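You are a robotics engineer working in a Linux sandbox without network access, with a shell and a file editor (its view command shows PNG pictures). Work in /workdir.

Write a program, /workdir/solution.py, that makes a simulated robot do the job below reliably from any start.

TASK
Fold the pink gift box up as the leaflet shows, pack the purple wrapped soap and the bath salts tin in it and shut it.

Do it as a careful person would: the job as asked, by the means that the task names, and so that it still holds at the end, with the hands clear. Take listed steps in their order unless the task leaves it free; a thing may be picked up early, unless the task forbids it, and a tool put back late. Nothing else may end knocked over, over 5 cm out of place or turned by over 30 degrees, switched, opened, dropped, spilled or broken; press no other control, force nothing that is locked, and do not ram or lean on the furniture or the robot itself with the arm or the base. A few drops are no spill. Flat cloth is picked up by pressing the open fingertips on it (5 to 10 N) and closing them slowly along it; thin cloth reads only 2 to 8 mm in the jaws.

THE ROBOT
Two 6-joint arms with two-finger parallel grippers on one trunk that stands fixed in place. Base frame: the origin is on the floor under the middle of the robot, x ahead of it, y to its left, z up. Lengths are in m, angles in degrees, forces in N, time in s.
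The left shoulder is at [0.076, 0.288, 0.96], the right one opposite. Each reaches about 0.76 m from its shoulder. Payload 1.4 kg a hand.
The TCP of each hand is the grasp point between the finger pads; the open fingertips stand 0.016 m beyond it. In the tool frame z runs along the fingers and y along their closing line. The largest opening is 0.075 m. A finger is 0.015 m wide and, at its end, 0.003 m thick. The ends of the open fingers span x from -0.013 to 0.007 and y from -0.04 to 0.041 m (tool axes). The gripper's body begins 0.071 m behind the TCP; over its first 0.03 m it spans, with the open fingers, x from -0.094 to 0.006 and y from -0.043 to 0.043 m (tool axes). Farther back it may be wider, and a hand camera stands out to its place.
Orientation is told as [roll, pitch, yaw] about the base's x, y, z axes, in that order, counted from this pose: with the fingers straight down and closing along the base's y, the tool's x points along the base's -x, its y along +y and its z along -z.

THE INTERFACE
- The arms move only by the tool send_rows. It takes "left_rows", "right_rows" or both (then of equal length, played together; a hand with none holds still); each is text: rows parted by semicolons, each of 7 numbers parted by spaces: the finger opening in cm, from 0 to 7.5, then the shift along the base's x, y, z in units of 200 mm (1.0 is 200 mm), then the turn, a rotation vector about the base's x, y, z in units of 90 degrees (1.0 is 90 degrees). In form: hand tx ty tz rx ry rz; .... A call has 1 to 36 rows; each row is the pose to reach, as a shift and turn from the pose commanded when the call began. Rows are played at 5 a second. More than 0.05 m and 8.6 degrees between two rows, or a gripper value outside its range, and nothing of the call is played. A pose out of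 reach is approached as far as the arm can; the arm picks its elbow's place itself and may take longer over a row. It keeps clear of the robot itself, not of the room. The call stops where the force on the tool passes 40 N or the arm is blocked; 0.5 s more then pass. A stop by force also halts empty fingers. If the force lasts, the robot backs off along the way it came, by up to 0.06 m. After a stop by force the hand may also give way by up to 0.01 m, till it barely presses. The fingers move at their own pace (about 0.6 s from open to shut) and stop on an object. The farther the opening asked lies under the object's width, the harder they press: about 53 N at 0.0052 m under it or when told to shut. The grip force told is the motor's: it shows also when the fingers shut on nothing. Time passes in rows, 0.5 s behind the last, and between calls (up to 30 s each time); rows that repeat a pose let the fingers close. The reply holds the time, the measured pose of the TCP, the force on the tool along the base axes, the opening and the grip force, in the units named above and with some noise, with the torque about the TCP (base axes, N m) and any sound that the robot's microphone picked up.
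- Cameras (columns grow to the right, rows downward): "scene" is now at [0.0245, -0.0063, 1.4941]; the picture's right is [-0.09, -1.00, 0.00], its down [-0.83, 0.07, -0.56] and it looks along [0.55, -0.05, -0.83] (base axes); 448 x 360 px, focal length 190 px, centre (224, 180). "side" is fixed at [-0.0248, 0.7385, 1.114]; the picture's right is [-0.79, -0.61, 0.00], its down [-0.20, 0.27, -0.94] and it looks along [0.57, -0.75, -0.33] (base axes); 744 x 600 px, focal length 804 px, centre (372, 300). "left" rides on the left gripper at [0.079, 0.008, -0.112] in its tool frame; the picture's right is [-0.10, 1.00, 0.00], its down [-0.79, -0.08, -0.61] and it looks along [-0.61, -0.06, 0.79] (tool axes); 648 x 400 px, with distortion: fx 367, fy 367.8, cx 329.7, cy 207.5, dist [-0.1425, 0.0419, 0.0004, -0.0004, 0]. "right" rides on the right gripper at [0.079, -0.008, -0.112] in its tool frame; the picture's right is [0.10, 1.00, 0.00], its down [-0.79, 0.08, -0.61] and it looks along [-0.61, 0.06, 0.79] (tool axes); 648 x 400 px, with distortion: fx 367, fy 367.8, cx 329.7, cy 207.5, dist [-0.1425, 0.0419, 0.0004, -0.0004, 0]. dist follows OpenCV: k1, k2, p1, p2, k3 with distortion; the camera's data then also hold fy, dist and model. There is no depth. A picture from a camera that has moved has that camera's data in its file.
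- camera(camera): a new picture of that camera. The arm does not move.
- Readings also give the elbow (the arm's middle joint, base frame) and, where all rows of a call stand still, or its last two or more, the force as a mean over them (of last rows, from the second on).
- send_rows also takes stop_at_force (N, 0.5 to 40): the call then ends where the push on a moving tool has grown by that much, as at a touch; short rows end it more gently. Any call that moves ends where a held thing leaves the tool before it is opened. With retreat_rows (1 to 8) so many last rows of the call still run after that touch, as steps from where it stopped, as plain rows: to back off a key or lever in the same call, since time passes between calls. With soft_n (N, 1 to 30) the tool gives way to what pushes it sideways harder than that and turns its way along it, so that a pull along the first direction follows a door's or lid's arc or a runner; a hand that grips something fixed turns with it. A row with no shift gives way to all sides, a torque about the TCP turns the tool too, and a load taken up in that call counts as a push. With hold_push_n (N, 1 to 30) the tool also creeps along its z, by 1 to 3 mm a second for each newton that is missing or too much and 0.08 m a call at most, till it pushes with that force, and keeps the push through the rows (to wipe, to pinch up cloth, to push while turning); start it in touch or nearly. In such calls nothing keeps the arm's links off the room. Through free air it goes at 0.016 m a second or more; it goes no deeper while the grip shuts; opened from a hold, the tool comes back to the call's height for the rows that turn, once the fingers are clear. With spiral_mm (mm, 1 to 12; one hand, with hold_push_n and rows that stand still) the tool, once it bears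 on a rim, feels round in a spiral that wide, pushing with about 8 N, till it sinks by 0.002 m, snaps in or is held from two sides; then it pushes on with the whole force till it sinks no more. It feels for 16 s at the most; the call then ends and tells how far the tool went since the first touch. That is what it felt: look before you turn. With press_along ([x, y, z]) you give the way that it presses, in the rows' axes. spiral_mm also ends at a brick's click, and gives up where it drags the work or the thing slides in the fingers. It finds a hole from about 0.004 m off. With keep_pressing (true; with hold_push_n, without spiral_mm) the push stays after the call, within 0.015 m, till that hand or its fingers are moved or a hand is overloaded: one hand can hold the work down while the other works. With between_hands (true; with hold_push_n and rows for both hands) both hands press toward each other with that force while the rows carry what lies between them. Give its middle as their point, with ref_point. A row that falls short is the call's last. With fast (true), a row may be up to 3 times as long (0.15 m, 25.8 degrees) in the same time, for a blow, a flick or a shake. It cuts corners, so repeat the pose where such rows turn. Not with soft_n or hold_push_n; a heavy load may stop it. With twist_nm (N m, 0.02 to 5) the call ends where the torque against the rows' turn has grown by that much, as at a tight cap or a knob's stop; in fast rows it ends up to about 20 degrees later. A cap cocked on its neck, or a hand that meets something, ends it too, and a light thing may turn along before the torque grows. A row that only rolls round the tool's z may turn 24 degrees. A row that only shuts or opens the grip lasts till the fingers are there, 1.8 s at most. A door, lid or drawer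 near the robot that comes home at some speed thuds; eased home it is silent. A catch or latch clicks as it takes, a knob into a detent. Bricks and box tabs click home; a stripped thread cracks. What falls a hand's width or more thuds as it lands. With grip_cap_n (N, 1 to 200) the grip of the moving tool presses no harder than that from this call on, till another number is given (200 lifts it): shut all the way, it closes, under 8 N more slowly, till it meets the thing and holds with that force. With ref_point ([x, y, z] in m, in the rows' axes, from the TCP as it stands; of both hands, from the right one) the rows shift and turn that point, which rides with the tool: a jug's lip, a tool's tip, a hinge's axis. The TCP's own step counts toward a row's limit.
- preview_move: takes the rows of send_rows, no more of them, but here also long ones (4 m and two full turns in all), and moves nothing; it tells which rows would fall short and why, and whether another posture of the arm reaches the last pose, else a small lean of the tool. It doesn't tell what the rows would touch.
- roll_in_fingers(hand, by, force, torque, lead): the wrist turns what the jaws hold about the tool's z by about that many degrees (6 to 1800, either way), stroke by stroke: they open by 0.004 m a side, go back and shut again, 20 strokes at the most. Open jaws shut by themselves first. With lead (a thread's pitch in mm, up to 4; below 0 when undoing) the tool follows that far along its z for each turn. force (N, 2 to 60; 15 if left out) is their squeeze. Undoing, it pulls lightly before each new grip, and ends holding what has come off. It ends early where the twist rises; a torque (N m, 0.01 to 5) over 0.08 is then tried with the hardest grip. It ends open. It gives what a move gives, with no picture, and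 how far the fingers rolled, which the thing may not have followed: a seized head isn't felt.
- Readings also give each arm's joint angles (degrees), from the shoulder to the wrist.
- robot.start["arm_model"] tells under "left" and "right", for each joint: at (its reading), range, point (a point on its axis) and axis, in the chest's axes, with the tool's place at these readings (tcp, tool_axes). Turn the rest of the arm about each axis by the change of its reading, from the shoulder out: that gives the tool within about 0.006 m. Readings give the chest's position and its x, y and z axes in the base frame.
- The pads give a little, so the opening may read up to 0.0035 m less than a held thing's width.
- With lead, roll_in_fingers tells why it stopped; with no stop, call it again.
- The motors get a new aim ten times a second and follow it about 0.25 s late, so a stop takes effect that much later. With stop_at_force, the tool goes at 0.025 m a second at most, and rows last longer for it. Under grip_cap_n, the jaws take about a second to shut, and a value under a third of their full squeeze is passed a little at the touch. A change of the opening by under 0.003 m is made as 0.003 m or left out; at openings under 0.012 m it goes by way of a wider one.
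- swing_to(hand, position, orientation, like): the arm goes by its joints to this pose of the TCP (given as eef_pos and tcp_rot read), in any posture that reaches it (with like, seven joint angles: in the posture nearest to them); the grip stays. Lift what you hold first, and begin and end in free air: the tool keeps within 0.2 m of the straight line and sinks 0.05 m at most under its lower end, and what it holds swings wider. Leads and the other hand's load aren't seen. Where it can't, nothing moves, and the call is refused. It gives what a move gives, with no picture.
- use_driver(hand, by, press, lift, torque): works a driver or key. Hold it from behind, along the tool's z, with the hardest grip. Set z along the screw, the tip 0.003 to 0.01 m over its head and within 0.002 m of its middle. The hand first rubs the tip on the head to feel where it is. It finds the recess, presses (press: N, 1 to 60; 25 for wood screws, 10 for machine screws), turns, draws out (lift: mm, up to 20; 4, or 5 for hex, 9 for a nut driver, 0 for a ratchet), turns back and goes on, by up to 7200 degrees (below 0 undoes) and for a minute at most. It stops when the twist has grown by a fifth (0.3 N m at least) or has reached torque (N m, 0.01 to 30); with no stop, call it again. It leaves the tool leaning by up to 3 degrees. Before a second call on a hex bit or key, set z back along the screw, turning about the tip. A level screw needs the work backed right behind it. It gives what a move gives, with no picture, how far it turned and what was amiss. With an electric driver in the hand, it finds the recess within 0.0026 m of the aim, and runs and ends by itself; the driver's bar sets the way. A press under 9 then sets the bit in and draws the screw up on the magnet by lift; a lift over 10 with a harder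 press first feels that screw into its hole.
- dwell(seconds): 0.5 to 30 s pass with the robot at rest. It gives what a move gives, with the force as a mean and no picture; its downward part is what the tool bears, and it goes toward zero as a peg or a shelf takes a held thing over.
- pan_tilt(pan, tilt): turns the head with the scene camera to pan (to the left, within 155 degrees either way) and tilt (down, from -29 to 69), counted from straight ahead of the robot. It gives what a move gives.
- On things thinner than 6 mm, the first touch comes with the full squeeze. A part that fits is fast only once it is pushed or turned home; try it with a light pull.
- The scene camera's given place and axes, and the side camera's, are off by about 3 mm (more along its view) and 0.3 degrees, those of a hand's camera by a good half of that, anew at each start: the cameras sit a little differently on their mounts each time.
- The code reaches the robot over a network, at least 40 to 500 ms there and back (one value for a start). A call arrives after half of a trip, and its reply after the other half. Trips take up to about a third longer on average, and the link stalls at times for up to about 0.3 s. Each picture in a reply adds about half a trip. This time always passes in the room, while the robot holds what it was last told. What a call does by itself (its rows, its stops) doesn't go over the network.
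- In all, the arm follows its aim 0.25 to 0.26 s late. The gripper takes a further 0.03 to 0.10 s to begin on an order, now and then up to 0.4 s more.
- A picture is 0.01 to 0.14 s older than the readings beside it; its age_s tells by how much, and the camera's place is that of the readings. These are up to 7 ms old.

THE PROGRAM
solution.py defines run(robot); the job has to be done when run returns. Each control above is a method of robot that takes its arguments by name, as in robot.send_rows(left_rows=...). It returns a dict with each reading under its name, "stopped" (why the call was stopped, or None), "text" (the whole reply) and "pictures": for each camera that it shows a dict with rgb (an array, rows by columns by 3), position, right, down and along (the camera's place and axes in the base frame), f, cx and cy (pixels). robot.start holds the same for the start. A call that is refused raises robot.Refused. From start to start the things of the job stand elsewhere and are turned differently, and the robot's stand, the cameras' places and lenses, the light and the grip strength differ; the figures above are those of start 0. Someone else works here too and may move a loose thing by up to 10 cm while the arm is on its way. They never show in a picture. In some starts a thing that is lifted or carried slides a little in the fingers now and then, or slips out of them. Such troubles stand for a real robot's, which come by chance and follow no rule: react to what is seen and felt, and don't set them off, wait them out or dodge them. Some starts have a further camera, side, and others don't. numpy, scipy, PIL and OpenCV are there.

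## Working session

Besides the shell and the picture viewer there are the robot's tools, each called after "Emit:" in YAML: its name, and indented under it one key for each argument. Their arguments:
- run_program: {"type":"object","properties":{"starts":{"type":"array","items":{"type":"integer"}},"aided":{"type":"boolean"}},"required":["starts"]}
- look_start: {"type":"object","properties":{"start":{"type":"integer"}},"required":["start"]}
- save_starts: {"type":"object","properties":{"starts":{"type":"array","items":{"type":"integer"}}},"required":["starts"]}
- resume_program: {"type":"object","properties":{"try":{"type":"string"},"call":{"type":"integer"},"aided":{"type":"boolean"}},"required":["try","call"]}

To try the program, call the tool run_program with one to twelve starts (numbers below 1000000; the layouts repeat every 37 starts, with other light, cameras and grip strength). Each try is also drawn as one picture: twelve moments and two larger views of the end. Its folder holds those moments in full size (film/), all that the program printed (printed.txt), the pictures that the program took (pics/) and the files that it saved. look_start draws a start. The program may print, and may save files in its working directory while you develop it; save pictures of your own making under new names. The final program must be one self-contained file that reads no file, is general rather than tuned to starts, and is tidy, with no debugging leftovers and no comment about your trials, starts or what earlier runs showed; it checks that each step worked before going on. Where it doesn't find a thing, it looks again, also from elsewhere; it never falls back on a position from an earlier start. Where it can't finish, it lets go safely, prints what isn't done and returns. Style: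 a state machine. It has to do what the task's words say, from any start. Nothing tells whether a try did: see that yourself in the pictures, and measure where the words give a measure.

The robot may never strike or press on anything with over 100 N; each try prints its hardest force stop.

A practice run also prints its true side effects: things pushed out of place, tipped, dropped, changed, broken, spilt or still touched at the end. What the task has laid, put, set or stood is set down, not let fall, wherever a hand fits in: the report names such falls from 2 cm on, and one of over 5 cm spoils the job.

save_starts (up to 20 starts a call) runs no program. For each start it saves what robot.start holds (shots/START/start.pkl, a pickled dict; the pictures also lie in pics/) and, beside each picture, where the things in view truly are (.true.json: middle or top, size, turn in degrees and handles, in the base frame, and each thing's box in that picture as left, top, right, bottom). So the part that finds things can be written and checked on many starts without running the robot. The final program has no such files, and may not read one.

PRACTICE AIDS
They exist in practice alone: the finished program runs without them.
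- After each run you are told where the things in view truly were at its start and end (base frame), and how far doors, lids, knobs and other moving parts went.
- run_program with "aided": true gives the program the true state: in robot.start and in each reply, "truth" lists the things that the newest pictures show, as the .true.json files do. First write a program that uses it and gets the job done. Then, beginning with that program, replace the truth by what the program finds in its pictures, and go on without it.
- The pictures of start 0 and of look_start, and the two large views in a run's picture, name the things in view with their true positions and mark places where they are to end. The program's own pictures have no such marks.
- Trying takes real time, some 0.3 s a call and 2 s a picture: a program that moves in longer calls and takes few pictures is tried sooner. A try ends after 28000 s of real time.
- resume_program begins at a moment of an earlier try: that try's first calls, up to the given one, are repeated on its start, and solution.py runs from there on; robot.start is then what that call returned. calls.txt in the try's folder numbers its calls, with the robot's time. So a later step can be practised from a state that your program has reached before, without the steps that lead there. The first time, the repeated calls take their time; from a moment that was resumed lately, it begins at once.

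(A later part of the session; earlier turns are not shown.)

View /workdir/view/a.png

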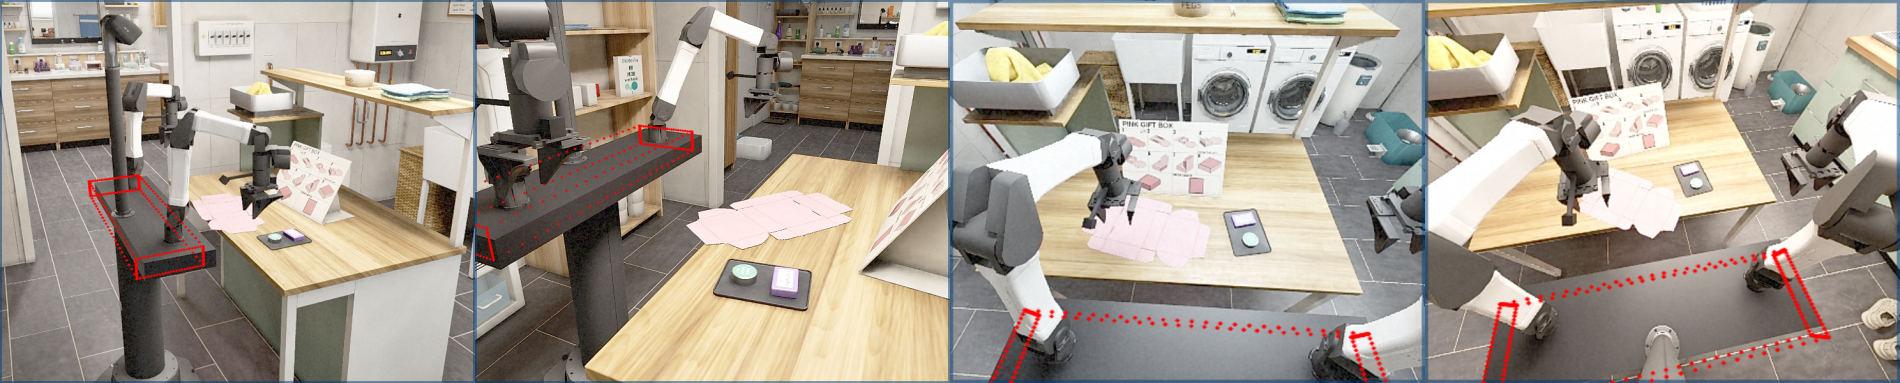

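```bash
cd /workdir; ls; ls src dev; wc -l src/*.py dev/*.py; cat src/10_geometry.py src/15_arm.py
```

```text
dev
pics
runs
shots
solution.py
src
start0
view
dev:
armmodel.py
base.py
body.py
box.py
cal.pkl
dry.py
e1.py
e10.py
e11.py
e12.py
e13.py
e14.py
e15.py
e16.py
e17.py
e18.py
e19.py
e2.py
e20.py
e21.py
e22.py
e23.py
e24.py
e25.py
e26.py
e27.py
e28.py
e29.py
e3.py
e30.py
e31.py
e32.py
e33.py
e34.py
e35.py
e36.py
e37.py
e38.py
e39.py
e4.py
e40.py
e41.py
e42.py
e43.py
e44.py
e45.py
e46.py
e5.py
e6.py
e7.py
e8.py
e9.py
flatfit.py
layouts.pkl
lib.py
lib0.py
mk.sh
ops.py
out.sh
plan.py
prim.py
rect.py
rob.py
sheet.py
t1.py
t10.py
t2.py
t3.py
t4.py
t5.py
t6.py
t7.py
t8.py
t9.py
top.py
trace.py
v1.py
v2.py
v3.py

src:
10_geometry.py
15_arm.py
20_card.py
30_vision.py
35_room.py
   129 src/10_geometry.py
   119 src/15_arm.py
   152 src/20_card.py
   171 src/30_vision.py
    59 src/35_room.py
     1 dev/armmodel.py
   118 dev/base.py
    10 dev/body.py
    26 dev/box.py
    47 dev/dry.py
    27 dev/e1.py
    41 dev/e10.py
    42 dev/e11.py
    11 dev/e12.py
    21 dev/e13.py
    12 dev/e14.py
    22 dev/e15.py
    29 dev/e16.py
    27 dev/e17.py
    23 dev/e18.py
    29 dev/e19.py
    22 dev/e2.py
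    16 dev/e20.py
     7 dev/e21.py
    14 dev/e22.py
    10 dev/e23.py
    15 dev/e24.py
    25 dev/e25.py
    10 dev/e26.py
     6 dev/e27.py
    13 dev/e28.py
    11 dev/e29.py
    32 dev/e3.py
     4 dev/e30.py
     9 dev/e31.py
    10 dev/e32.py
    14 dev/e33.py
     4 dev/e34.py
    11 dev/e35.py
     5 dev/e36.py
    10 dev/e37.py
     9 dev/e38.py
    25 dev/e39.py
    27 dev/e4.py
    16 dev/e40.py
     7 dev/e41.py
     9 dev/e42.py
    28 dev/e43.py
    29 dev/e44.py
    38 dev/e45.py
    18 dev/e46.py
    32 dev/e5.py
    37 dev/e6.py
    29 dev/e7.py
    39 dev/e8.py
    39 dev/e9.py
    64 dev/flatfit.py
    19 dev/lib.py
    54 dev/lib0.py
   346 dev/ops.py
    97 dev/plan.py
   108 dev/prim.py
    36 dev/rect.py
   103 dev/rob.py
    20 dev/sheet.py
    25 dev/t1.py
    20 dev/t10.py
    19 dev/t2.py
    35 dev/t3.py
    13 dev/t4.py
    24 dev/t5.py
    11 dev/t6.py
    27 dev/t7.py
    46 dev/t8.py
    21 dev/t9.py
    14 dev/top.py
     8 dev/trace.py
    29 dev/v1.py
    21 dev/v2.py
    21 dev/v3.py
  2927 total
"""Folds the pink gift box as its leaflet shows, packs the soap and the tin in it and shuts it.

The box is tracked as a tree of hinged panels that is fitted to the hand cameras' pictures. The same
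pictures calibrate the arms. A state machine works on the first goal of the leaflet that the tracked
box does not meet, and looks again after every step.

Base-frame lengths are in m. Places on the card are in mm, and hinge angles are in degrees.
"""
import copy
import functools
import itertools
import re
from types import SimpleNamespace

import cv2
import numpy as np
from scipy.optimize import least_squares
from scipy.spatial import cKDTree
from scipy.spatial.transform import Rotation

HANDS = ('left', 'right')
OTHER = {'left': 'right', 'right': 'left'}
EX, EY, EZ = np.eye(3)
NONE = np.zeros(3)
DOWN = np.diag([-1.0, 1.0, -1.0])
TABLE = 0.72
MM = 0.001


class Setback(Exception):
    """A step cannot go on as planned."""


# ---------------------------------------------------------------- geometry

def unit(v):
    return np.asarray(v, float) / np.linalg.norm(v)


def turn(vector):
    return cv2.Rodrigues(np.asarray(vector, float))[0]


def rotvec(R):
    return Rotation.from_matrix(R).as_rotvec()


def frame(R=np.eye(3), p=NONE):
    T = np.eye(4)
    T[:3, :3], T[:3, 3] = R, p
    return T


def shift(p):
    return frame(p=p)


def inv(T):
    return frame(T[:3, :3].T, -T[:3, :3].T @ T[:3, 3])


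def apply(T, points):
    """Points carried by one pose, or by each of many."""
    points = np.asarray(points, float)
    if T.ndim == 2:
        return points @ T[:3, :3].T + T[:3, 3]
    return points @ np.swapaxes(T[:, :3, :3], 1, 2) + T[:, None, :3, 3]


def about(point, vector):
    R = turn(vector)
    return frame(R, point - R @ point)


def gap(A, B):
    """Shift and turn that take the pose B to A."""
    return np.r_[A[:3, 3] - B[:3, 3], rotvec(A[:3, :3] @ B[:3, :3].T)]


def square(axes):
    u, _, vt = np.linalg.svd(np.array(axes, float).T)
    return u @ vt


def from_rpy(angles):
    return Rotation.from_euler('xyz', angles, degrees=True).as_matrix() @ DOWN


def to_rpy(R):
    return Rotation.from_matrix(R @ DOWN).as_euler('xyz', degrees=True)


def lying(x, y, yaw, z=TABLE + 1.5 * MM):
    return frame(turn(EZ * np.radians(yaw)), (x, y, z))


def heading(T):
    return np.degrees(np.arctan2(T[1, 0], T[0, 0]))


def wrapped(degrees):
    return (degrees + 180) % 360 - 180


def way(degrees):
    """A direction in a plane, as a complex number."""
    return np.exp(1j * np.radians(degrees))


def choices(**values):
    return [SimpleNamespace(**dict(zip(values, v))) for v in itertools.product(*values.values())]


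class Block:
    """A cuboid obstacle."""

    def __init__(self, pose, low, high):
        low, high = np.array(low, float), np.array(high, float)
        self.pose, self.half = pose @ shift((low + high) / 2), (high - low) / 2
        self.into = inv(self.pose)

    def distance(self, points):
        d = np.abs(apply(self.into, points)) - self.half
        return np.linalg.norm(np.maximum(d, 0), axis=-1) + np.minimum(d.max(-1), 0)

    def corners(self):
        return apply(self.pose, np.array(list(itertools.product((-1, 1), repeat=3))) * self.half)


# ---------------------------------------------------------------- the arms' shape

TIP = np.array([0, 0, 0.016])
# Along a finger: z, least x, greatest x and thickness, in the tool frame.
FINGER = np.array([(-71, -94, 8, 29), (-65, -90, 8, 27), (-52, -60, 8, 23), (-40, -38, 8, 19), (-30, -28, 7.5, 16),
                   (-20, -20, 7, 13), (-10, -15, 6.5, 10), (0, -11, 6, 7), (8, -8, 5.5, 5), (16, -5, 5, 3)]) * MM
TRUNK = Block(np.eye(4), (-0.2, -0.15, 0.3), (0.125, 0.15, 1.5))


@functools.lru_cache(64)
def hand_parts(opening):
    """Points on the two fingers, the gripper's body, its motor and its camera, in the tool frame."""
    finger = np.array([(x, y, z) for z, x0, x1, thick in FINGER[1:]
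                       for x in np.linspace(x0, x1, 2 + int((x1 - x0) / 0.022))
                       for y in (opening / 2, min(opening / 2 + thick, 0.05))])
    body = [(x, y, z) for x in (-94, -69, -44, -19, 6) for y in (-44, -22, 0, 22, 44) for z in (-71, -92)]
    motor = [(-44 + 30 * d.real, 30 * d.imag, z) for d in way(np.arange(8) * 45) for z in (-120, -150, -175, -197)]
    camera = [(82 + x, y, -122 + z) for x, z in ((-20, 0), (20, 0), (0, 20), (0, -20)) for y in (-22, 22)]
    camera += [(x, 0, -126) for x in (0, 20, 40)]
    return finger, finger * [1, -1, 1], np.array(body) * MM, np.array(motor) * MM, np.array(camera) * MM


def hand_distance(points, opening):
    """Roughly how far points in the tool frame lie outside the hand."""
    x, y, z = points[..., 0], np.abs(points[..., 1]), points[..., 2]
    x0, x1, thick = (np.interp(z, FINGER[:, 0], column) for column in FINGER.T[1:])
    fingers = [(x0 - x) * np.interp(z, (-0.05, -0.02), (0.5, 0.9)), x - x1, opening / 2 - y,
               y - np.minimum(opening / 2 + thick, 0.05), z - 0.016, -0.075 - z]
    body = [np.abs(x + 0.044) - 0.05, y - 0.044, np.abs(z + 0.083) - 0.012]
    motor = [np.hypot(x + 0.044, y) - 0.03, np.abs(z + 0.145) - 0.052]
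    camera = [np.abs(x - 0.082) - 0.02, y - 0.022, np.abs(z + 0.122) - 0.02]
    return functools.reduce(np.minimum, [functools.reduce(np.maximum, part) for part in (fingers, body, motor, camera)])


class Chain:
    """Kinematics of one arm."""

    def __init__(self, model, chest):
        self.used = [i for i, (low, high) in enumerate(model['range']) if high > low]
        self.zero = np.radians(model['at'])[self.used]
        self.low, self.high = np.radians(model['range'])[self.used].T
        self.point = np.array(model['point'])[self.used] + chest
        self.axis = np.array([unit(model['axis'][i]) for i in self.used])
        self.tool = frame(square(model['tool_axes']), np.add(model['tcp'], chest))

    def adjusted(self, offsets, moved):
        """The chain with offsets on its joints' readings, and moved as a whole."""
        chain = copy.copy(self)
        chain.zero, chain.tool = self.zero - offsets, moved @ self.tool
        chain.point, chain.axis = apply(moved, self.point), self.axis @ moved[:3, :3].T
        return chain

    def links(self, joints):
        """For many postures, how each link has moved from where the model has it."""
        T, links = np.eye(4), []
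        for point, axis, angle in zip(self.point, self.axis, (np.atleast_2d(joints) - self.zero).T[..., None, None]):
            K, M = np.cross(np.eye(3), axis), np.tile(np.eye(4), (len(angle), 1, 1))
            M[:, :3, :3] += np.sin(angle) * K + (1 - np.cos(angle)) * (K @ K)
            M[:, :3, 3] = point - M[:, :3, :3] @ point
            T = T @ M
            links.append(T)
        return links

    def poses(self, joints):
        return self.links(joints)[-1] @ self.tool

    def jacobian(self, joints):
        links = np.array(self.links(joints))[:, 0]
        axes = np.einsum('kij,kj->ki', links[:, :3, :3], self.axis)
        points = np.einsum('kij,kj->ki', links[:, :3, :3], self.point) + links[:, :3, 3]
        return np.c_[np.cross(axes, (links[-1] @ self.tool)[:3, 3] - points), axes].T

    def wrist(self):
        return self.point[5] + self.axis[5] * ((self.point[4] - self.point[5]) @ self.axis[5])

    def solve(self, poses):
        """Joint angles for many poses, and how far (m) each is out of reach."""
        def signed(a, b, axis):
            return np.arctan2(np.sum(np.cross(a, b) * axis, -1), np.sum(a * b, -1))

        sign, (_, side0, _, _, fifth0, sixth0) = np.sign(self.axis[0, 2]), self.axis
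        up = self.axis[0] * sign
        out0 = np.cross(side0, up)
        p = (np.r_[self.point[1:4], [self.wrist()]] - self.point[0]) @ (out0 + 1j * up)
        M = np.asarray(poses) @ inv(self.tool)
        R = M[:, :3, :3]
        wrist, sixth = R @ self.wrist() + M[:, :3, 3] - self.point[0], R @ sixth0
        pan = np.arctan2(wrist @ side0, wrist @ out0)[:, None]
        out, side = np.cos(pan) * out0 + np.sin(pan) * side0, np.cos(pan) * side0 - np.sin(pan) * out0
        fifth = np.cross(side, sixth) * np.sign(np.cross(side0, sixth0) @ fifth0)
        fifth /= np.linalg.norm(fifth, axis=1)[:, None] + 1e-12
        pitch = (np.sum(fifth * out, 1) + 1j * fifth @ up) / (fifth0 @ (out0 + 1j * up))
        span = np.sum(wrist * out, 1) + 1j * wrist @ up - (p[3] - p[2]) * pitch - p[0]
        a, b, c = abs(p[1] - p[0]), abs(p[2] - p[1]), abs(span)
        elbow = span / c * a * np.exp(1j * np.arccos(np.clip((a * a + c * c - b * b) / (2 * a * c), -1, 1)))
        upper, fore = elbow / (p[1] - p[0]), (span - elbow) / (p[2] - p[1])
        joints = self.zero + np.c_[pan * sign, -np.angle(upper), -np.angle(fore / upper), -np.angle(pitch / fore),
                                   signed(np.cross(fifth, side), sixth, fifth)
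                                   - signed(np.cross(fifth0, side0), sixth0, fifth0), signed(fifth, R @ fifth0, sixth)]
        middle = (self.low + self.high) / 2
        return (joints - middle + np.pi) % (2 * np.pi) - np.pi + middle, np.maximum(c - a - b, 0)

    def ease(self, poses):
        """Joint angles for many poses, and how far they are from their limits: 1 is ample, below 0 is too near."""
        joints, short = self.solve(poses)
        low = np.degrees(joints - self.low) - [0, 0, 20, 0, 15, 0]
        high = np.degrees(self.high - joints) - [0, 0, 15, 0, 15, 0]
        return joints, np.minimum(low, high).min(1) / 10 - 100 * short

    def body(self, joints, opening):
        """Points of the hand, then centres of spheres along the wrist and the forearm; with their radii."""
        links, hand, wrist = self.links(joints), np.vstack(hand_parts(opening)), self.wrist()
        out = unit(self.point[4] - wrist)
        points = np.concatenate([apply(links[5] @ self.tool, hand),
                                 apply(links[3], [wrist + out * 0.035, wrist + out * 0.06]),
                                 apply(links[2], np.linspace(self.point[2], self.point[3], 6))], 1)
        return points, np.r_[np.zeros(len(hand)), 0.033, 0.033, [0.038] * 5, 0.045]
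```

```bash
cd /workdir; cat src/20_card.py src/30_vision.py
```

```text
# ---------------------------------------------------------------- the card

def mirrored(points):
    return [(-x, y) for x, y in reversed(points)]


def both_halves(points):
    return points + mirrored(points)


def layout():
    """Per panel: parent, a point of its crease, the way out from there and its outline, in the flat blank.

    The origin is the middle of the base; the lid lies toward +y. The base and the back wall both turn
    on their common crease, which always rests on the table.
    """
    panels = {
        'base': (None, (0, 71.5), (0, -1), both_halves([(81.5, -71.5), (81.5, 71.5)])),
        'front wall': ('base', (0, -71.5), (0, -1), both_halves([(81.5, -122.6), (81.5, -71.5)])),
        'wall top': ('front wall', (0, -122.6), (0, -1), both_halves([(78, -129.3), (78.5, -122.6)])),
        'inner wall': ('wall top', (0, -129.3), (0, -1), both_halves([(76, -178.5), (78, -129.3)])),
        'back wall': (None, (0, 71.5), (0, 1), both_halves([(81, 71.5), (81, 122.7)])),
        'lid': ('back wall', (0, 122.7), (0, 1), both_halves([(77.1, 122.7), (77.1, 255.6)])),
        'flap': ('lid', (0, 255.6), (0, 1), both_halves([(72, 255.6), (61, 298)]))}
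    for name, sign in (('right', 1), ('left', -1)):
        own, side = list if sign > 0 else mirrored, name + ' side'
        panels[side] = ('base', (81.5 * sign, 0), (sign, 0),
                        own([(81.5, -68.2), (132.7, -68.2), (132.7, 68.2), (81.5, 68.2)]))
        panels[name + ' front ear'] = (side, (107.8 * sign, -68.2), (0, -1), own(
            [(84.3, -68.2), (84.3, -126.5), (121, -126.5), (131.3, -106.5), (131.3, -68.2)]))
        panels[name + ' back ear'] = (side, (107.8 * sign, 68.2), (0, 1), own(
            [(131.3, 68.2), (131.3, 106), (121, 126.5), (84.3, 126.5), (84.3, 68.2)]))
        panels[name + ' wing'] = ('lid', (77.1 * sign, 205), (sign, 0), own(
            [(77.1, 128.5), (86, 131), (100, 144), (120.5, 176), (120.5, 233), (77.1, 248)]))
    return panels


LAYOUT = layout()
PANELS = list(LAYOUT)
SIDES = ('left side', 'right side')
FRONT_EARS = ('left front ear', 'right front ear')
BACK_EARS = ('left back ear', 'right back ear')
FRONT = ('front wall', 'wall top', 'inner wall')
WINGS = ('left wing', 'right wing')
HALF_CARD = 1.5


def parent(name):
    return LAYOUT[name][0]


def family(name):
    """A panel and all that hang on it."""
    return {name}.union(*(family(k) for k in PANELS if parent(k) == name))


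def crease(name):
    """Frame of a crease in the flat blank: x outward, y along the crease, z up."""
    _, point, out, _ = LAYOUT[name]
    out = np.r_[out, 0.0]
    return frame(np.array([out, np.cross(EZ, out), EZ]).T, np.r_[point, 0] * MM)


def bend(degrees):
    return frame(turn(-EY * np.radians(degrees)))


CREASES = {name: crease(name) for name in PANELS}
CARRIES = np.array([[k in family(j) for j in PANELS] for k in PANELS])


def card_shape():
    """Points along the panels' rims, and the planes that bound each panel as a solid."""
    rim = SimpleNamespace(point=[], out=[], panel=[], length=[])
    planes, is_cut = np.zeros((len(PANELS), 8, 4)), np.zeros((len(PANELS), 8), bool)
    for k, name in enumerate(PANELS):
        corners = np.c_[LAYOUT[name][3], np.zeros(len(LAYOUT[name][3]))] * MM
        creases = [inv(CREASES[j]) for j in PANELS if j == name or parent(j) == name]
        planes[k], planes[k, 1] = (0, 0, 1, HALF_CARD * MM), (0, 0, -1, HALF_CARD * MM)
        for i, (a, b) in enumerate(zip(corners, np.roll(corners, -1, 0))):
            length, out = np.linalg.norm(b - a), np.cross(unit(b - a), EZ)
            planes[k, 2 + i] = np.r_[out, out @ a]
            is_cut[k, 2 + i] = all(np.abs(apply(C, [a, b])[:, 0]).max() > 0.1 * MM for C in creases)
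            count = max(1, round(length / 0.007))
            for t in (np.arange(count) + 0.5) / count:
                for values, value in zip(vars(rim).values(), (a + (b - a) * t, out, k, length / count)):
                    values.append(value)
    return SimpleNamespace(**{k: np.array(v) for k, v in vars(rim).items()}), planes, is_cut


RIM, PLANES, IS_CUT = card_shape()


class Box:
    """Where the card lies on the table, and the angles of its hinges."""

    def __init__(self, place, angle=None):
        self.place, self.angle = place, angle or dict.fromkeys(PANELS, 0.0)

    def at(self, place):
        return Box(place, self.angle)

    def bent(self, angles):
        return Box(self.place, {**self.angle, **angles})

    def frames(self):
        """Per panel, the pose that takes the flat blank's points to where they are."""
        frames = {None: self.place}
        for name, C in CREASES.items():
            frames[name] = frames[parent(name)] @ C @ bend(self.angle[name]) @ inv(C)
        return frames

    def stack(self):
        return np.array([self.frames[name] for name in PANELS])

    def rim(self):
        T = self.stack[RIM.panel]
        return np.einsum('nij,nj->ni', T[:, :3, :3], RIM.point) + T[:, :3, 3]

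    def hinge(self, name):
        return self.frames[parent(name)] @ CREASES[name]

    def point(self, x, y, z, name=None):
        return apply(self.frames[name], np.array([x, y, z]) * MM)

    def behind(self, name, x, y, off=0):
        """Middle of the shut fingertips when they stand off mm from a panel's outer face."""
        return self.point(x, y, -4.5 - off, name)

    def block(self, name):
        outline = np.array(LAYOUT[name][3])
        return Block(self.frames[name], np.r_[outline.min(0), -HALF_CARD] * MM, np.r_[outline.max(0), HALF_CARD] * MM)

    def cast(self, eye, rays):
        """Per ray: the inverse of its length to the card (0 for a miss), and whether it meets a pink face."""
        normals = np.einsum('kij,kpj->kpi', self.stack[:, :3, :3], PLANES[..., :3])
        height = PLANES[..., 3] + np.einsum('kpi,ki->kp', normals, self.stack[:, :3, 3] - eye)
        slopes = (normals / (height + 1e-9)[..., None]).astype(np.float32)
        rays = np.ascontiguousarray(rays.T, np.float32)
        near, pink = np.zeros(rays.shape[1], np.float32), np.zeros(rays.shape[1], bool)
        for slope, facing, cut in zip(slopes, height < 0, IS_CUT):
            s = slope @ rays
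            enter = s[facing].min(0, initial=1e3)
            hit = (enter > s[~facing].max(0, initial=0)) & (enter > near)
            near[hit] = enter[hit]
            pink[hit] = s[facing & cut][:, hit].min(0, initial=2e3) > enter[hit]
        return near, pink


# ---------------------------------------------------------------- fitting the card to pictures

class View:
    """A picture freed of its lens distortion, with the pose that its camera is believed to have."""

    def __init__(self, picture, pose):
        rgb, self.pose, self.f = picture['rgb'], pose, picture['f']
        centre = np.array([picture['cx'], picture['cy']]) - 0.5
        lens = np.array([[self.f, 0, centre[0]], [0, picture.get('fy', self.f), centre[1]], [0, 0, 1]])
        border = np.array([48, 24]) * ('dist' in picture)
        self.centre, self.size = centre + border, np.array(rgb.shape[1::-1]) + 2 * border
        plain = np.array([[self.f, 0, self.centre[0]], [0, self.f, self.centre[1]], [0, 0, 1]])
        maps = cv2.initUndistortRectifyMap(lens, np.array(picture.get('dist', np.zeros(5)), float), None, plain,
                                           tuple(map(int, self.size)), cv2.CV_32FC1)
        self.rgb = cv2.remap(rgb, *maps, cv2.INTER_LINEAR, borderMode=cv2.BORDER_REPLICATE)
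        self.clear = cv2.remap(np.pad(np.ones(np.subtract(rgb.shape[:2], 6), np.uint8), 3), *maps, cv2.INTER_NEAREST)
        r, g, b = self.colours(0.7)
        # Where the light burns the card out it is white, not pink.
        self.pink = np.clip(r + b - 2 * g + 0.8 * np.maximum(b - 205, 0) - 0.5 * np.maximum(60 - r, 0), -25, 70)

    def colours(self, blur):
        return cv2.split(cv2.GaussianBlur(self.rgb.astype(np.float32), (0, 0), blur))

    def project(self, points):
        """Pixels and depths."""
        p = apply(inv(self.pose), points)
        return p[..., :2] / np.maximum(p[..., 2:], 0.01) * self.f + self.centre, p[..., 2]

    def rays(self, pixels):
        return np.c_[(pixels - self.centre) / self.f, np.ones(len(pixels))] @ self.pose[:3, :3].T

    def on_level(self, pixels, z):
        rays = self.rays(pixels)
        return self.pose[:3, 3] + rays * ((z - self.pose[2, 3]) / np.minimum(rays[:, 2:], -1e-3))

    @staticmethod
    def read(image, pixels):
        rows = np.asarray(pixels, np.float32).reshape(-1, pixels.shape[-2], 2)
        if not rows.size:
            return np.zeros(pixels.shape[:-1], image.dtype)
        parts = [cv2.remap(image, rows[i:i + 30000], None, cv2.INTER_LINEAR) for i in range(0, len(rows), 30000)]
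        return np.concatenate(parts).reshape(pixels.shape[:-1])

    def hide(self, points, margin=5):
        """Leaves out the part of the picture that a convex thing with these points covers."""
        pixels, depth = self.project(points)
        if (depth > 0.02).sum() > 2:
            hull = cv2.convexHull(np.clip(pixels[depth > 0.02], -3000, 3000).astype(np.int32))
            cv2.fillConvexPoly(self.clear, hull, 0)
            cv2.polylines(self.clear, [hull], True, 0, 2 * margin)

    def edges(self, box, every=1):
        """The rim points at which this view should see pink end, each with the way out of the pink."""
        eye, R = self.pose[:3, 3], box.stack[RIM.panel[::every], :3, :3]
        up, out = np.r_[R[:, :, 2], -R[:, :, 2]], np.tile(np.einsum('nij,nj->ni', R, RIM.out[::every]), (2, 1))
        points = np.tile(box.rim[::every], (2, 1)) + up * HALF_CARD * MM
        pixels, depth = self.project(points)
        facing = np.maximum(np.sum(up * (eye - points), 1), np.sum(out * (eye - points), 1)) > 0
        i = np.flatnonzero(facing & (depth > 0.04) & (self.read(self.clear, pixels) > 0))
        along = self.project(points[i] + MM * np.cross(up[i], out[i]))[0] - pixels[i]
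        scale = np.linalg.norm(along, axis=1) + 1e-9
        across = along[:, ::-1] * [1, -1] / scale[:, None]
        near, pink = (v.reshape(2, -1) for v in box.cast(eye, self.rays(np.r_[pixels[i] - across, pixels[i] + across])))
        keep = (pink[0] != pink[1]) & (near.max(0) * (depth[i] - 0.004) < 1) & (scale * depth[i] > 0.25 * MM * self.f)
        i, across = i[keep], (across * np.where(pink[:1].T, 1, -1))[keep]
        return SimpleNamespace(point=points[i], pixel=pixels[i], depth=depth[i], across=across,
                               panel=np.tile(RIM.panel[::every], 2)[i],
                               length=np.tile(RIM.length[::every], 2)[i] * scale[keep] * every / MM)

    def steps(self, edges, reach):
        """Offsets across the edges, and by how much the pink drops at each."""
        offsets = np.arange(-reach - 1.5, reach + 1.51, 0.5)
        line = edges.pixel[:, None] + offsets[:, None] * edges.across[:, None]
        along = edges.across[:, None, ::-1] * [1, -1]
        pink = np.mean([self.read(self.pink, line + t * along) for t in (-4, -2, 0, 2, 4)], 0)
        seen = self.read(self.clear, line)
        drop = (pink[:, :-6] + pink[:, 1:-5] - pink[:, 5:-1] - pink[:, 6:]) / 2
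        return offsets[3:-3], drop * seen[:, :-6] * seen[:, 6:]

    def odds(self):
        """From -1 where there is no card to 1 where there is."""
        return np.clip((cv2.GaussianBlur(self.pink, (0, 0), 1.2) - 17) / 12, -1, 1) * self.clear

    def agreement(self, box, every=2):
        """Pixels of the card's edges that the picture bears out, less those that it does not, plus pink covered."""
        edges = self.edges(box, every)
        offsets, drop = self.steps(edges, 2.5)
        found = (np.minimum(drop / 28, 1) * (1 - (offsets / 4) ** 2)).max(1, initial=0)
        grid = np.mgrid[4:self.size[0]:8, 4:self.size[1]:8].reshape(2, -1).T
        grid = grid[self.clear[grid[:, 1], grid[:, 0]] > 0]
        pink = box.cast(self.pose[:3, 3], self.rays(grid))[1]
        return edges.length @ (found - 0.4) + 2.5 * self.odds[grid[pink, 1], grid[pink, 0]].sum()


def search(views, images, points, weights, place, reach, swing, step=0.012, turn_step=8.0):
    """The place near a given one at which the weighted points gather the most of the images."""
    x, y, yaw = *place[:2, 3], heading(place)
    for _ in range(3):
        xs, ys, yaws = (c + np.arange(-np.ceil(r / s), np.ceil(r / s) + 1) * s for c, r, s in (
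            (x, np.ravel(reach)[0], step), (y, np.ravel(reach)[-1], step), (yaw, swing, turn_step)))
        spots = np.array([(a, b, 0) for a in xs for b in ys])[:, None]
        scores = np.array([sum(view.read(image, view.project(apply(lying(0, 0, a, place[2, 3]), points) + spots)[0])
                               for view, image in zip(views, images)) @ weights for a in yaws])
        i, j = np.unravel_index(scores.argmax(), scores.shape)
        x, y, yaw = *spots[j, 0, :2], yaws[i]
        reach, swing, step, turn_step = step, min(swing, turn_step), step / 3, turn_step / 3
    return lying(x, y, yaw, place[2, 3]), scores.max() / np.abs(weights).sum()


def relocate(views, box, reach, swing, skip=()):
    """Finds the box, folded as it is, after it has moved."""
    keep = ~np.isin(RIM.panel, [PANELS.index(name) for name in skip])
    inward = np.einsum('nij,nj->ni', box.stack[RIM.panel, :3, :3], RIM.out) * 0.004
    points = apply(inv(box.place), (box.rim - inward)[keep])[::3]
    images = [np.minimum(view.odds, 2 * view.odds) for view in views]
    return box.at(search(views, images, points, np.ones(len(points)), box.place, reach, swing, 0.01, 6.0)[0])


def refine(views, box, slide, hinges, wobble, reaches=(10, 5, 3)):
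    """Fits the box's place, its hinges and the views' poses to the edges in the views.

    slide (m), hinges (degrees per panel) and wobble (m and degrees) say how far these may be off.
    The result holds the box, corrected copies of the views, the share of edges found and each hinge's doubt.
    """
    views, own = [copy.copy(view) for view in views], 3 + len(PANELS)
    spread = np.r_[slide, slide, slide / 0.15, np.radians([hinges[name] for name in PANELS]),
                   np.tile(np.repeat([wobble[0], np.radians(wobble[1])], 3), len(views))]
    prior, total = np.diag(spread ** -2.0), np.zeros(len(spread))
    for reach in reaches:
        H = np.array([box.hinge(name) for name in PANELS])
        rows, drops, panels = [], [], []
        for v, view in enumerate(views):
            e = view.edges(box)
            offsets, drop = view.steps(e, reach)
            slope = np.c_[e.across * view.f, -np.sum(e.across * (e.pixel - view.centre), 1)] / e.depth[:, None]
            slope = slope @ view.pose[:3, :3].T
            J = np.zeros((len(slope), len(spread)))
            J[:, :2], J[:, 2] = slope[:, :2], np.cross(e.point - box.place[:3, 3], slope)[:, 2]
            moments = np.cross(e.point[:, None] - H[:, :3, 3], slope[:, None])
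            J[:, 3:own] = -np.einsum('nki,ki->nk', moments, H[:, :3, 1]) * CARRIES[e.panel]
            J[:, own + 6 * v:own + 6 * v + 6] = -np.c_[slope, np.cross(e.point - view.pose[:3, 3], slope)]
            rows.append(J), drops.append(drop), panels.append(e.panel)
        J, drop, panels, step = np.vstack(rows), np.vstack(drops), np.concatenate(panels), np.zeros(len(spread))
        peak = np.pad((drop[:, 1:-1] >= drop[:, :-2]) & (drop[:, 1:-1] > drop[:, 2:]), ((0, 0), (1, 1)))
        strength, each = peak * np.clip(drop / 25 - 0.25, 0, 1), np.arange(len(drop))
        for window in np.geomspace(reach, max(0.8, reach / 4), 6):
            match = strength / (1 + ((offsets - (J @ step)[:, None]) / window) ** 2) ** 2
            j = np.clip(match.argmax(1), 1, len(offsets) - 2)
            a, b, c = (drop[each, j + d] for d in (-1, 0, 1))
            target = offsets[j] + 0.5 * np.clip(0.5 * (a - c) / np.minimum(a - 2 * b + c, -1e-6), -1, 1)
            weighted = J.T * match[each, j] / (1.5 * window) ** 2
            normal = weighted @ J + prior
            step = np.linalg.solve(normal, weighted @ target - prior @ total)
        total += step
        box = Box(lying(*box.place[:2, 3] + step[:2], heading(box.place) + np.degrees(step[2])),
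                  {name: box.angle[name] + d for name, d in zip(PANELS, np.degrees(step[3:own]))})
        for view, d in zip(views, step[own:].reshape(-1, 6)):
            view.pose = shift(d[:3]) @ about(view.pose[:3, 3], d[3:]) @ view.pose
    found = (strength[each, j] > 0.2) & (np.abs(target - J @ step) < 1.3)
    doubt = np.degrees(np.sqrt(np.diag(np.linalg.inv(normal))[3:own]))
    return SimpleNamespace(box=box, views=views, count=found.sum(), share=found.sum() / max(len(found), 1),
                           doubt=dict(zip(PANELS, doubt)))


def scan(views, box, name, low, high):
    """The box with one hinge at the angle that agrees best with the views."""
    trials = [box.bent({name: angle}) for angle in np.arange(low, high + 1, 3.0)]
    return max(trials, key=lambda trial: sum(view.agreement(trial) for view in views))
```

```bash
cd /workdir; cat src/35_room.py dev/lib.py dev/v2.py
```

```text
# ---------------------------------------------------------------- finding the furniture and the blank

LEAFLET = SimpleNamespace(width=0.42, height=0.265, back=0.12)
TRAY = np.array([0.19, 0.14])


def patch(xs, ys):
    return np.array([(x, y, 0.0) for x in xs for y in ys])


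def template(*parts):
    """Points and weights from pairs of points and their weight in all."""
    return np.vstack([p for p, _ in parts]), np.concatenate([np.full(len(p), w / len(p)) for p, w in parts])


def woodiness(view):
    r, g, b = view.colours(1.0)
    return np.clip(((r + g) / 2 - b - 48) / 15, -1, 1) * view.clear


def find_table(views):
    """Frame of the table's near edge, where the dark floor ends."""
    along = np.linspace(-0.45, 0.45, 40)
    images = [np.clip((view.colours(1.0)[0] - 135) / 50, -1, 1) * view.clear for view in views]
    parts = template((patch((0.006, 0.02, 0.04), along), 1), (patch((-0.006, -0.02, -0.04), along), -1))
    return search(views, images, *parts, lying(0.3, 0, 0, TABLE), (0.2, 0), 12, turn_step=3)


def find_leaflet(views, table):
    """Frame of the leaflet's foot: paper beyond it, wood before and beside it."""
    half = LEAFLET.width / 2
    sheet = patch((0.03, 0.1, 0.25, 0.5), np.linspace(0.008 - half, half - 0.008, 14))
    beside = patch((0.03, 0.1, 0.25, 0.4), (-half - 0.01, -half - 0.025, half + 0.01, half + 0.025))
    sheet, beside = (p[:, :1] * [LEAFLET.back, 0, LEAFLET.height] + p * EY for p in (sheet, beside))
    parts = template((sheet, -1), (beside, 0.4), (patch((-0.008, -0.022), np.linspace(-half, half, 16)), 0.6))
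    return search(views, [woodiness(view) for view in views], *parts, table @ shift((0.4, 0, 0)), (0.14, 0.35), 24, 0.015)


def outline(size, beyond, count=8):
    x, y = np.asarray(size) / 2 + beyond
    return np.r_[patch((-x, x), np.linspace(-y, y, count)), patch(np.linspace(-x, x, count), (-y, y))]


def find_tray(views, near, reach):
    """Frame of the tray: a rectangle that hides the wood."""
    parts = template((outline(TRAY, -0.008), -0.7), (outline(TRAY, -0.03), -0.3), (outline(TRAY, 0.009), 1))
    return search(views, [woodiness(view) for view in views], *parts, near, reach, 90, 0.015, 10)


def find_blank(views, table):
    """Place of the flat blank: pink within its outline and none round it."""
    box = Box(np.eye(4))
    round_it = RIM.point + RIM.out * 0.012
    round_it = round_it[np.min([box.block(name).distance(round_it) for name in PANELS], 0) > 0.009]
    parts = template(((RIM.point - RIM.out * 0.008)[::6], 1), (round_it[::2], -1))
    near = lying(table[0, 3] + 0.15, 0.08, 0)
    return search(views, [view.odds for view in views], *parts, near, (0.2, 0.42), 180, 0.02, 9)


import glob, pickle, json, sys, time, os
for _f in sorted(glob.glob('/workdir/src/[1-8]*.py')): exec(compile(open(_f).read(), _f, 'exec'))
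np.set_printoptions(precision=3, suppress=True, linewidth=200)
def fm(v): return ','.join(str(int(round(x))) for x in v)
def overlay(view, box=None, z=1, pts=None, base=None):
    im = (view.rgb[..., ::-1] if base is None else base).copy(); im[view.clear == 0] = im[view.clear == 0] // 2 + [60, 30, 0]
    im = cv2.resize(im, None, fx=z, fy=z, interpolation=cv2.INTER_CUBIC)
    if box is not None:
        e = view.edges(box); off, drop = view.steps(e, 1.5); ok = drop.max(1, initial=0) > 11
        for u, o in zip(e.pixel, ok): cv2.circle(im, tuple(int(x * 8) for x in (u + 0.5) * z - 0.5), 9, (0, 170, 0) if o else (255, 0, 0), -1, cv2.LINE_AA, 3)
    if pts is not None:
        for u in view.project(pts)[0]: cv2.circle(im, tuple(int(x * 8) for x in (u + 0.5) * z - 0.5), 9, (0, 0, 255), -1, cv2.LINE_AA, 3)
    return im
def sheet(ims, cols, width=1800, name='a'):
    w = width // cols; h = int(w * ims[0].shape[0] / ims[0].shape[1]); ims = [cv2.resize(i, (w, h), interpolation=cv2.INTER_AREA) for i in ims]
    while len(ims) % cols: ims.append(ims[0] * 0)
    cv2.imwrite(f'/workdir/view/{name}.png', np.vstack([np.hstack(ims[i:i + cols]) for i in range(0, len(ims), cols)]))
def short(n): return n.replace('pink gift box ', '').replace('lid wing', 'wing').replace('lid flap', 'flap')
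def angles(A): return ' '.join(f"{''.join(w[0] for w in k.split()) if ' ' in k else k}={v:.0f}" for k, v in A.items() if abs(v) > 1.5)
exec(open('/workdir/dev/lib.py').read())
ims = []; out = {}
for k in range(37):
    st = pickle.load(open(f'/workdir/shots/{k}/start.pkl', 'rb')); p = st['pictures']['scene']
    T = {t['name']: t for f in glob.glob(f'/workdir/shots/{k}/pics/*.true.json') for t in json.load(open(f))['things']}
    v = View(p, frame(square([p['right'], p['down'], p['along']]), p['position']))
    for h in HANDS:
        ch = Chain(st['arm_model'][h], np.array([0, 0, 0.96])); tool = ch.tool
        for part in hand_parts(0.075): v.hide(apply(tool, part), 3)
        ball = np.r_[np.eye(3), -np.eye(3)] * 0.045
        for a, b in zip(ch.point[1:5], ch.point[2:6]): v.hide(np.r_[a + ball, b + ball], 2)
    t0 = time.time(); table, s1 = find_table([v]); leaf, s2 = find_leaflet([v], table)
    sh = apply(leaf, [(x * LEAFLET.back, y * LEAFLET.width / 2, x * LEAFLET.height) for x in (0, 1) for y in (-1, 1)]); raw = v.clear.copy(); v.hide(sh, 1)
    tray, s3 = find_tray([v], table @ shift((0.18, -0.1, 0)), (0.18, 0.45)); blank, s4 = find_blank([v], table); t = T['pink gift box']
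    f = lambda M: f'{M[0, 3]:.3f} {M[1, 3]:6.3f} {heading(M):4.0f}'
    print(k, f'table {f(table)} {s1:.2f} | leaf {leaf[0,3]-table[0,3]:.3f} {f(leaf)} {s2:.2f} | tray {f(tray)} {s3:.2f} | blank err', fm((blank[:2, 3] - t['centre'][:2]) * 1000), round(wrapped(heading(blank) - t['yaw'])), f'{s4:.2f} {time.time() - t0:.1f}s')
    v.clear = raw
    ims.append(overlay(v, None, 1, np.r_[apply(table, patch((0,), np.linspace(-.5, .5, 30))), sh, apply(tray, outline(TRAY, 0, 3)), Box(blank).rim[::12]])[60:330])
    out[k] = dict(table=table, leaflet=leaf, tray=tray, truth=T)
pickle.dump(out, open('/workdir/dev/layouts.pkl', 'wb'))
sheet(ims[:16], 4, 1792)
```

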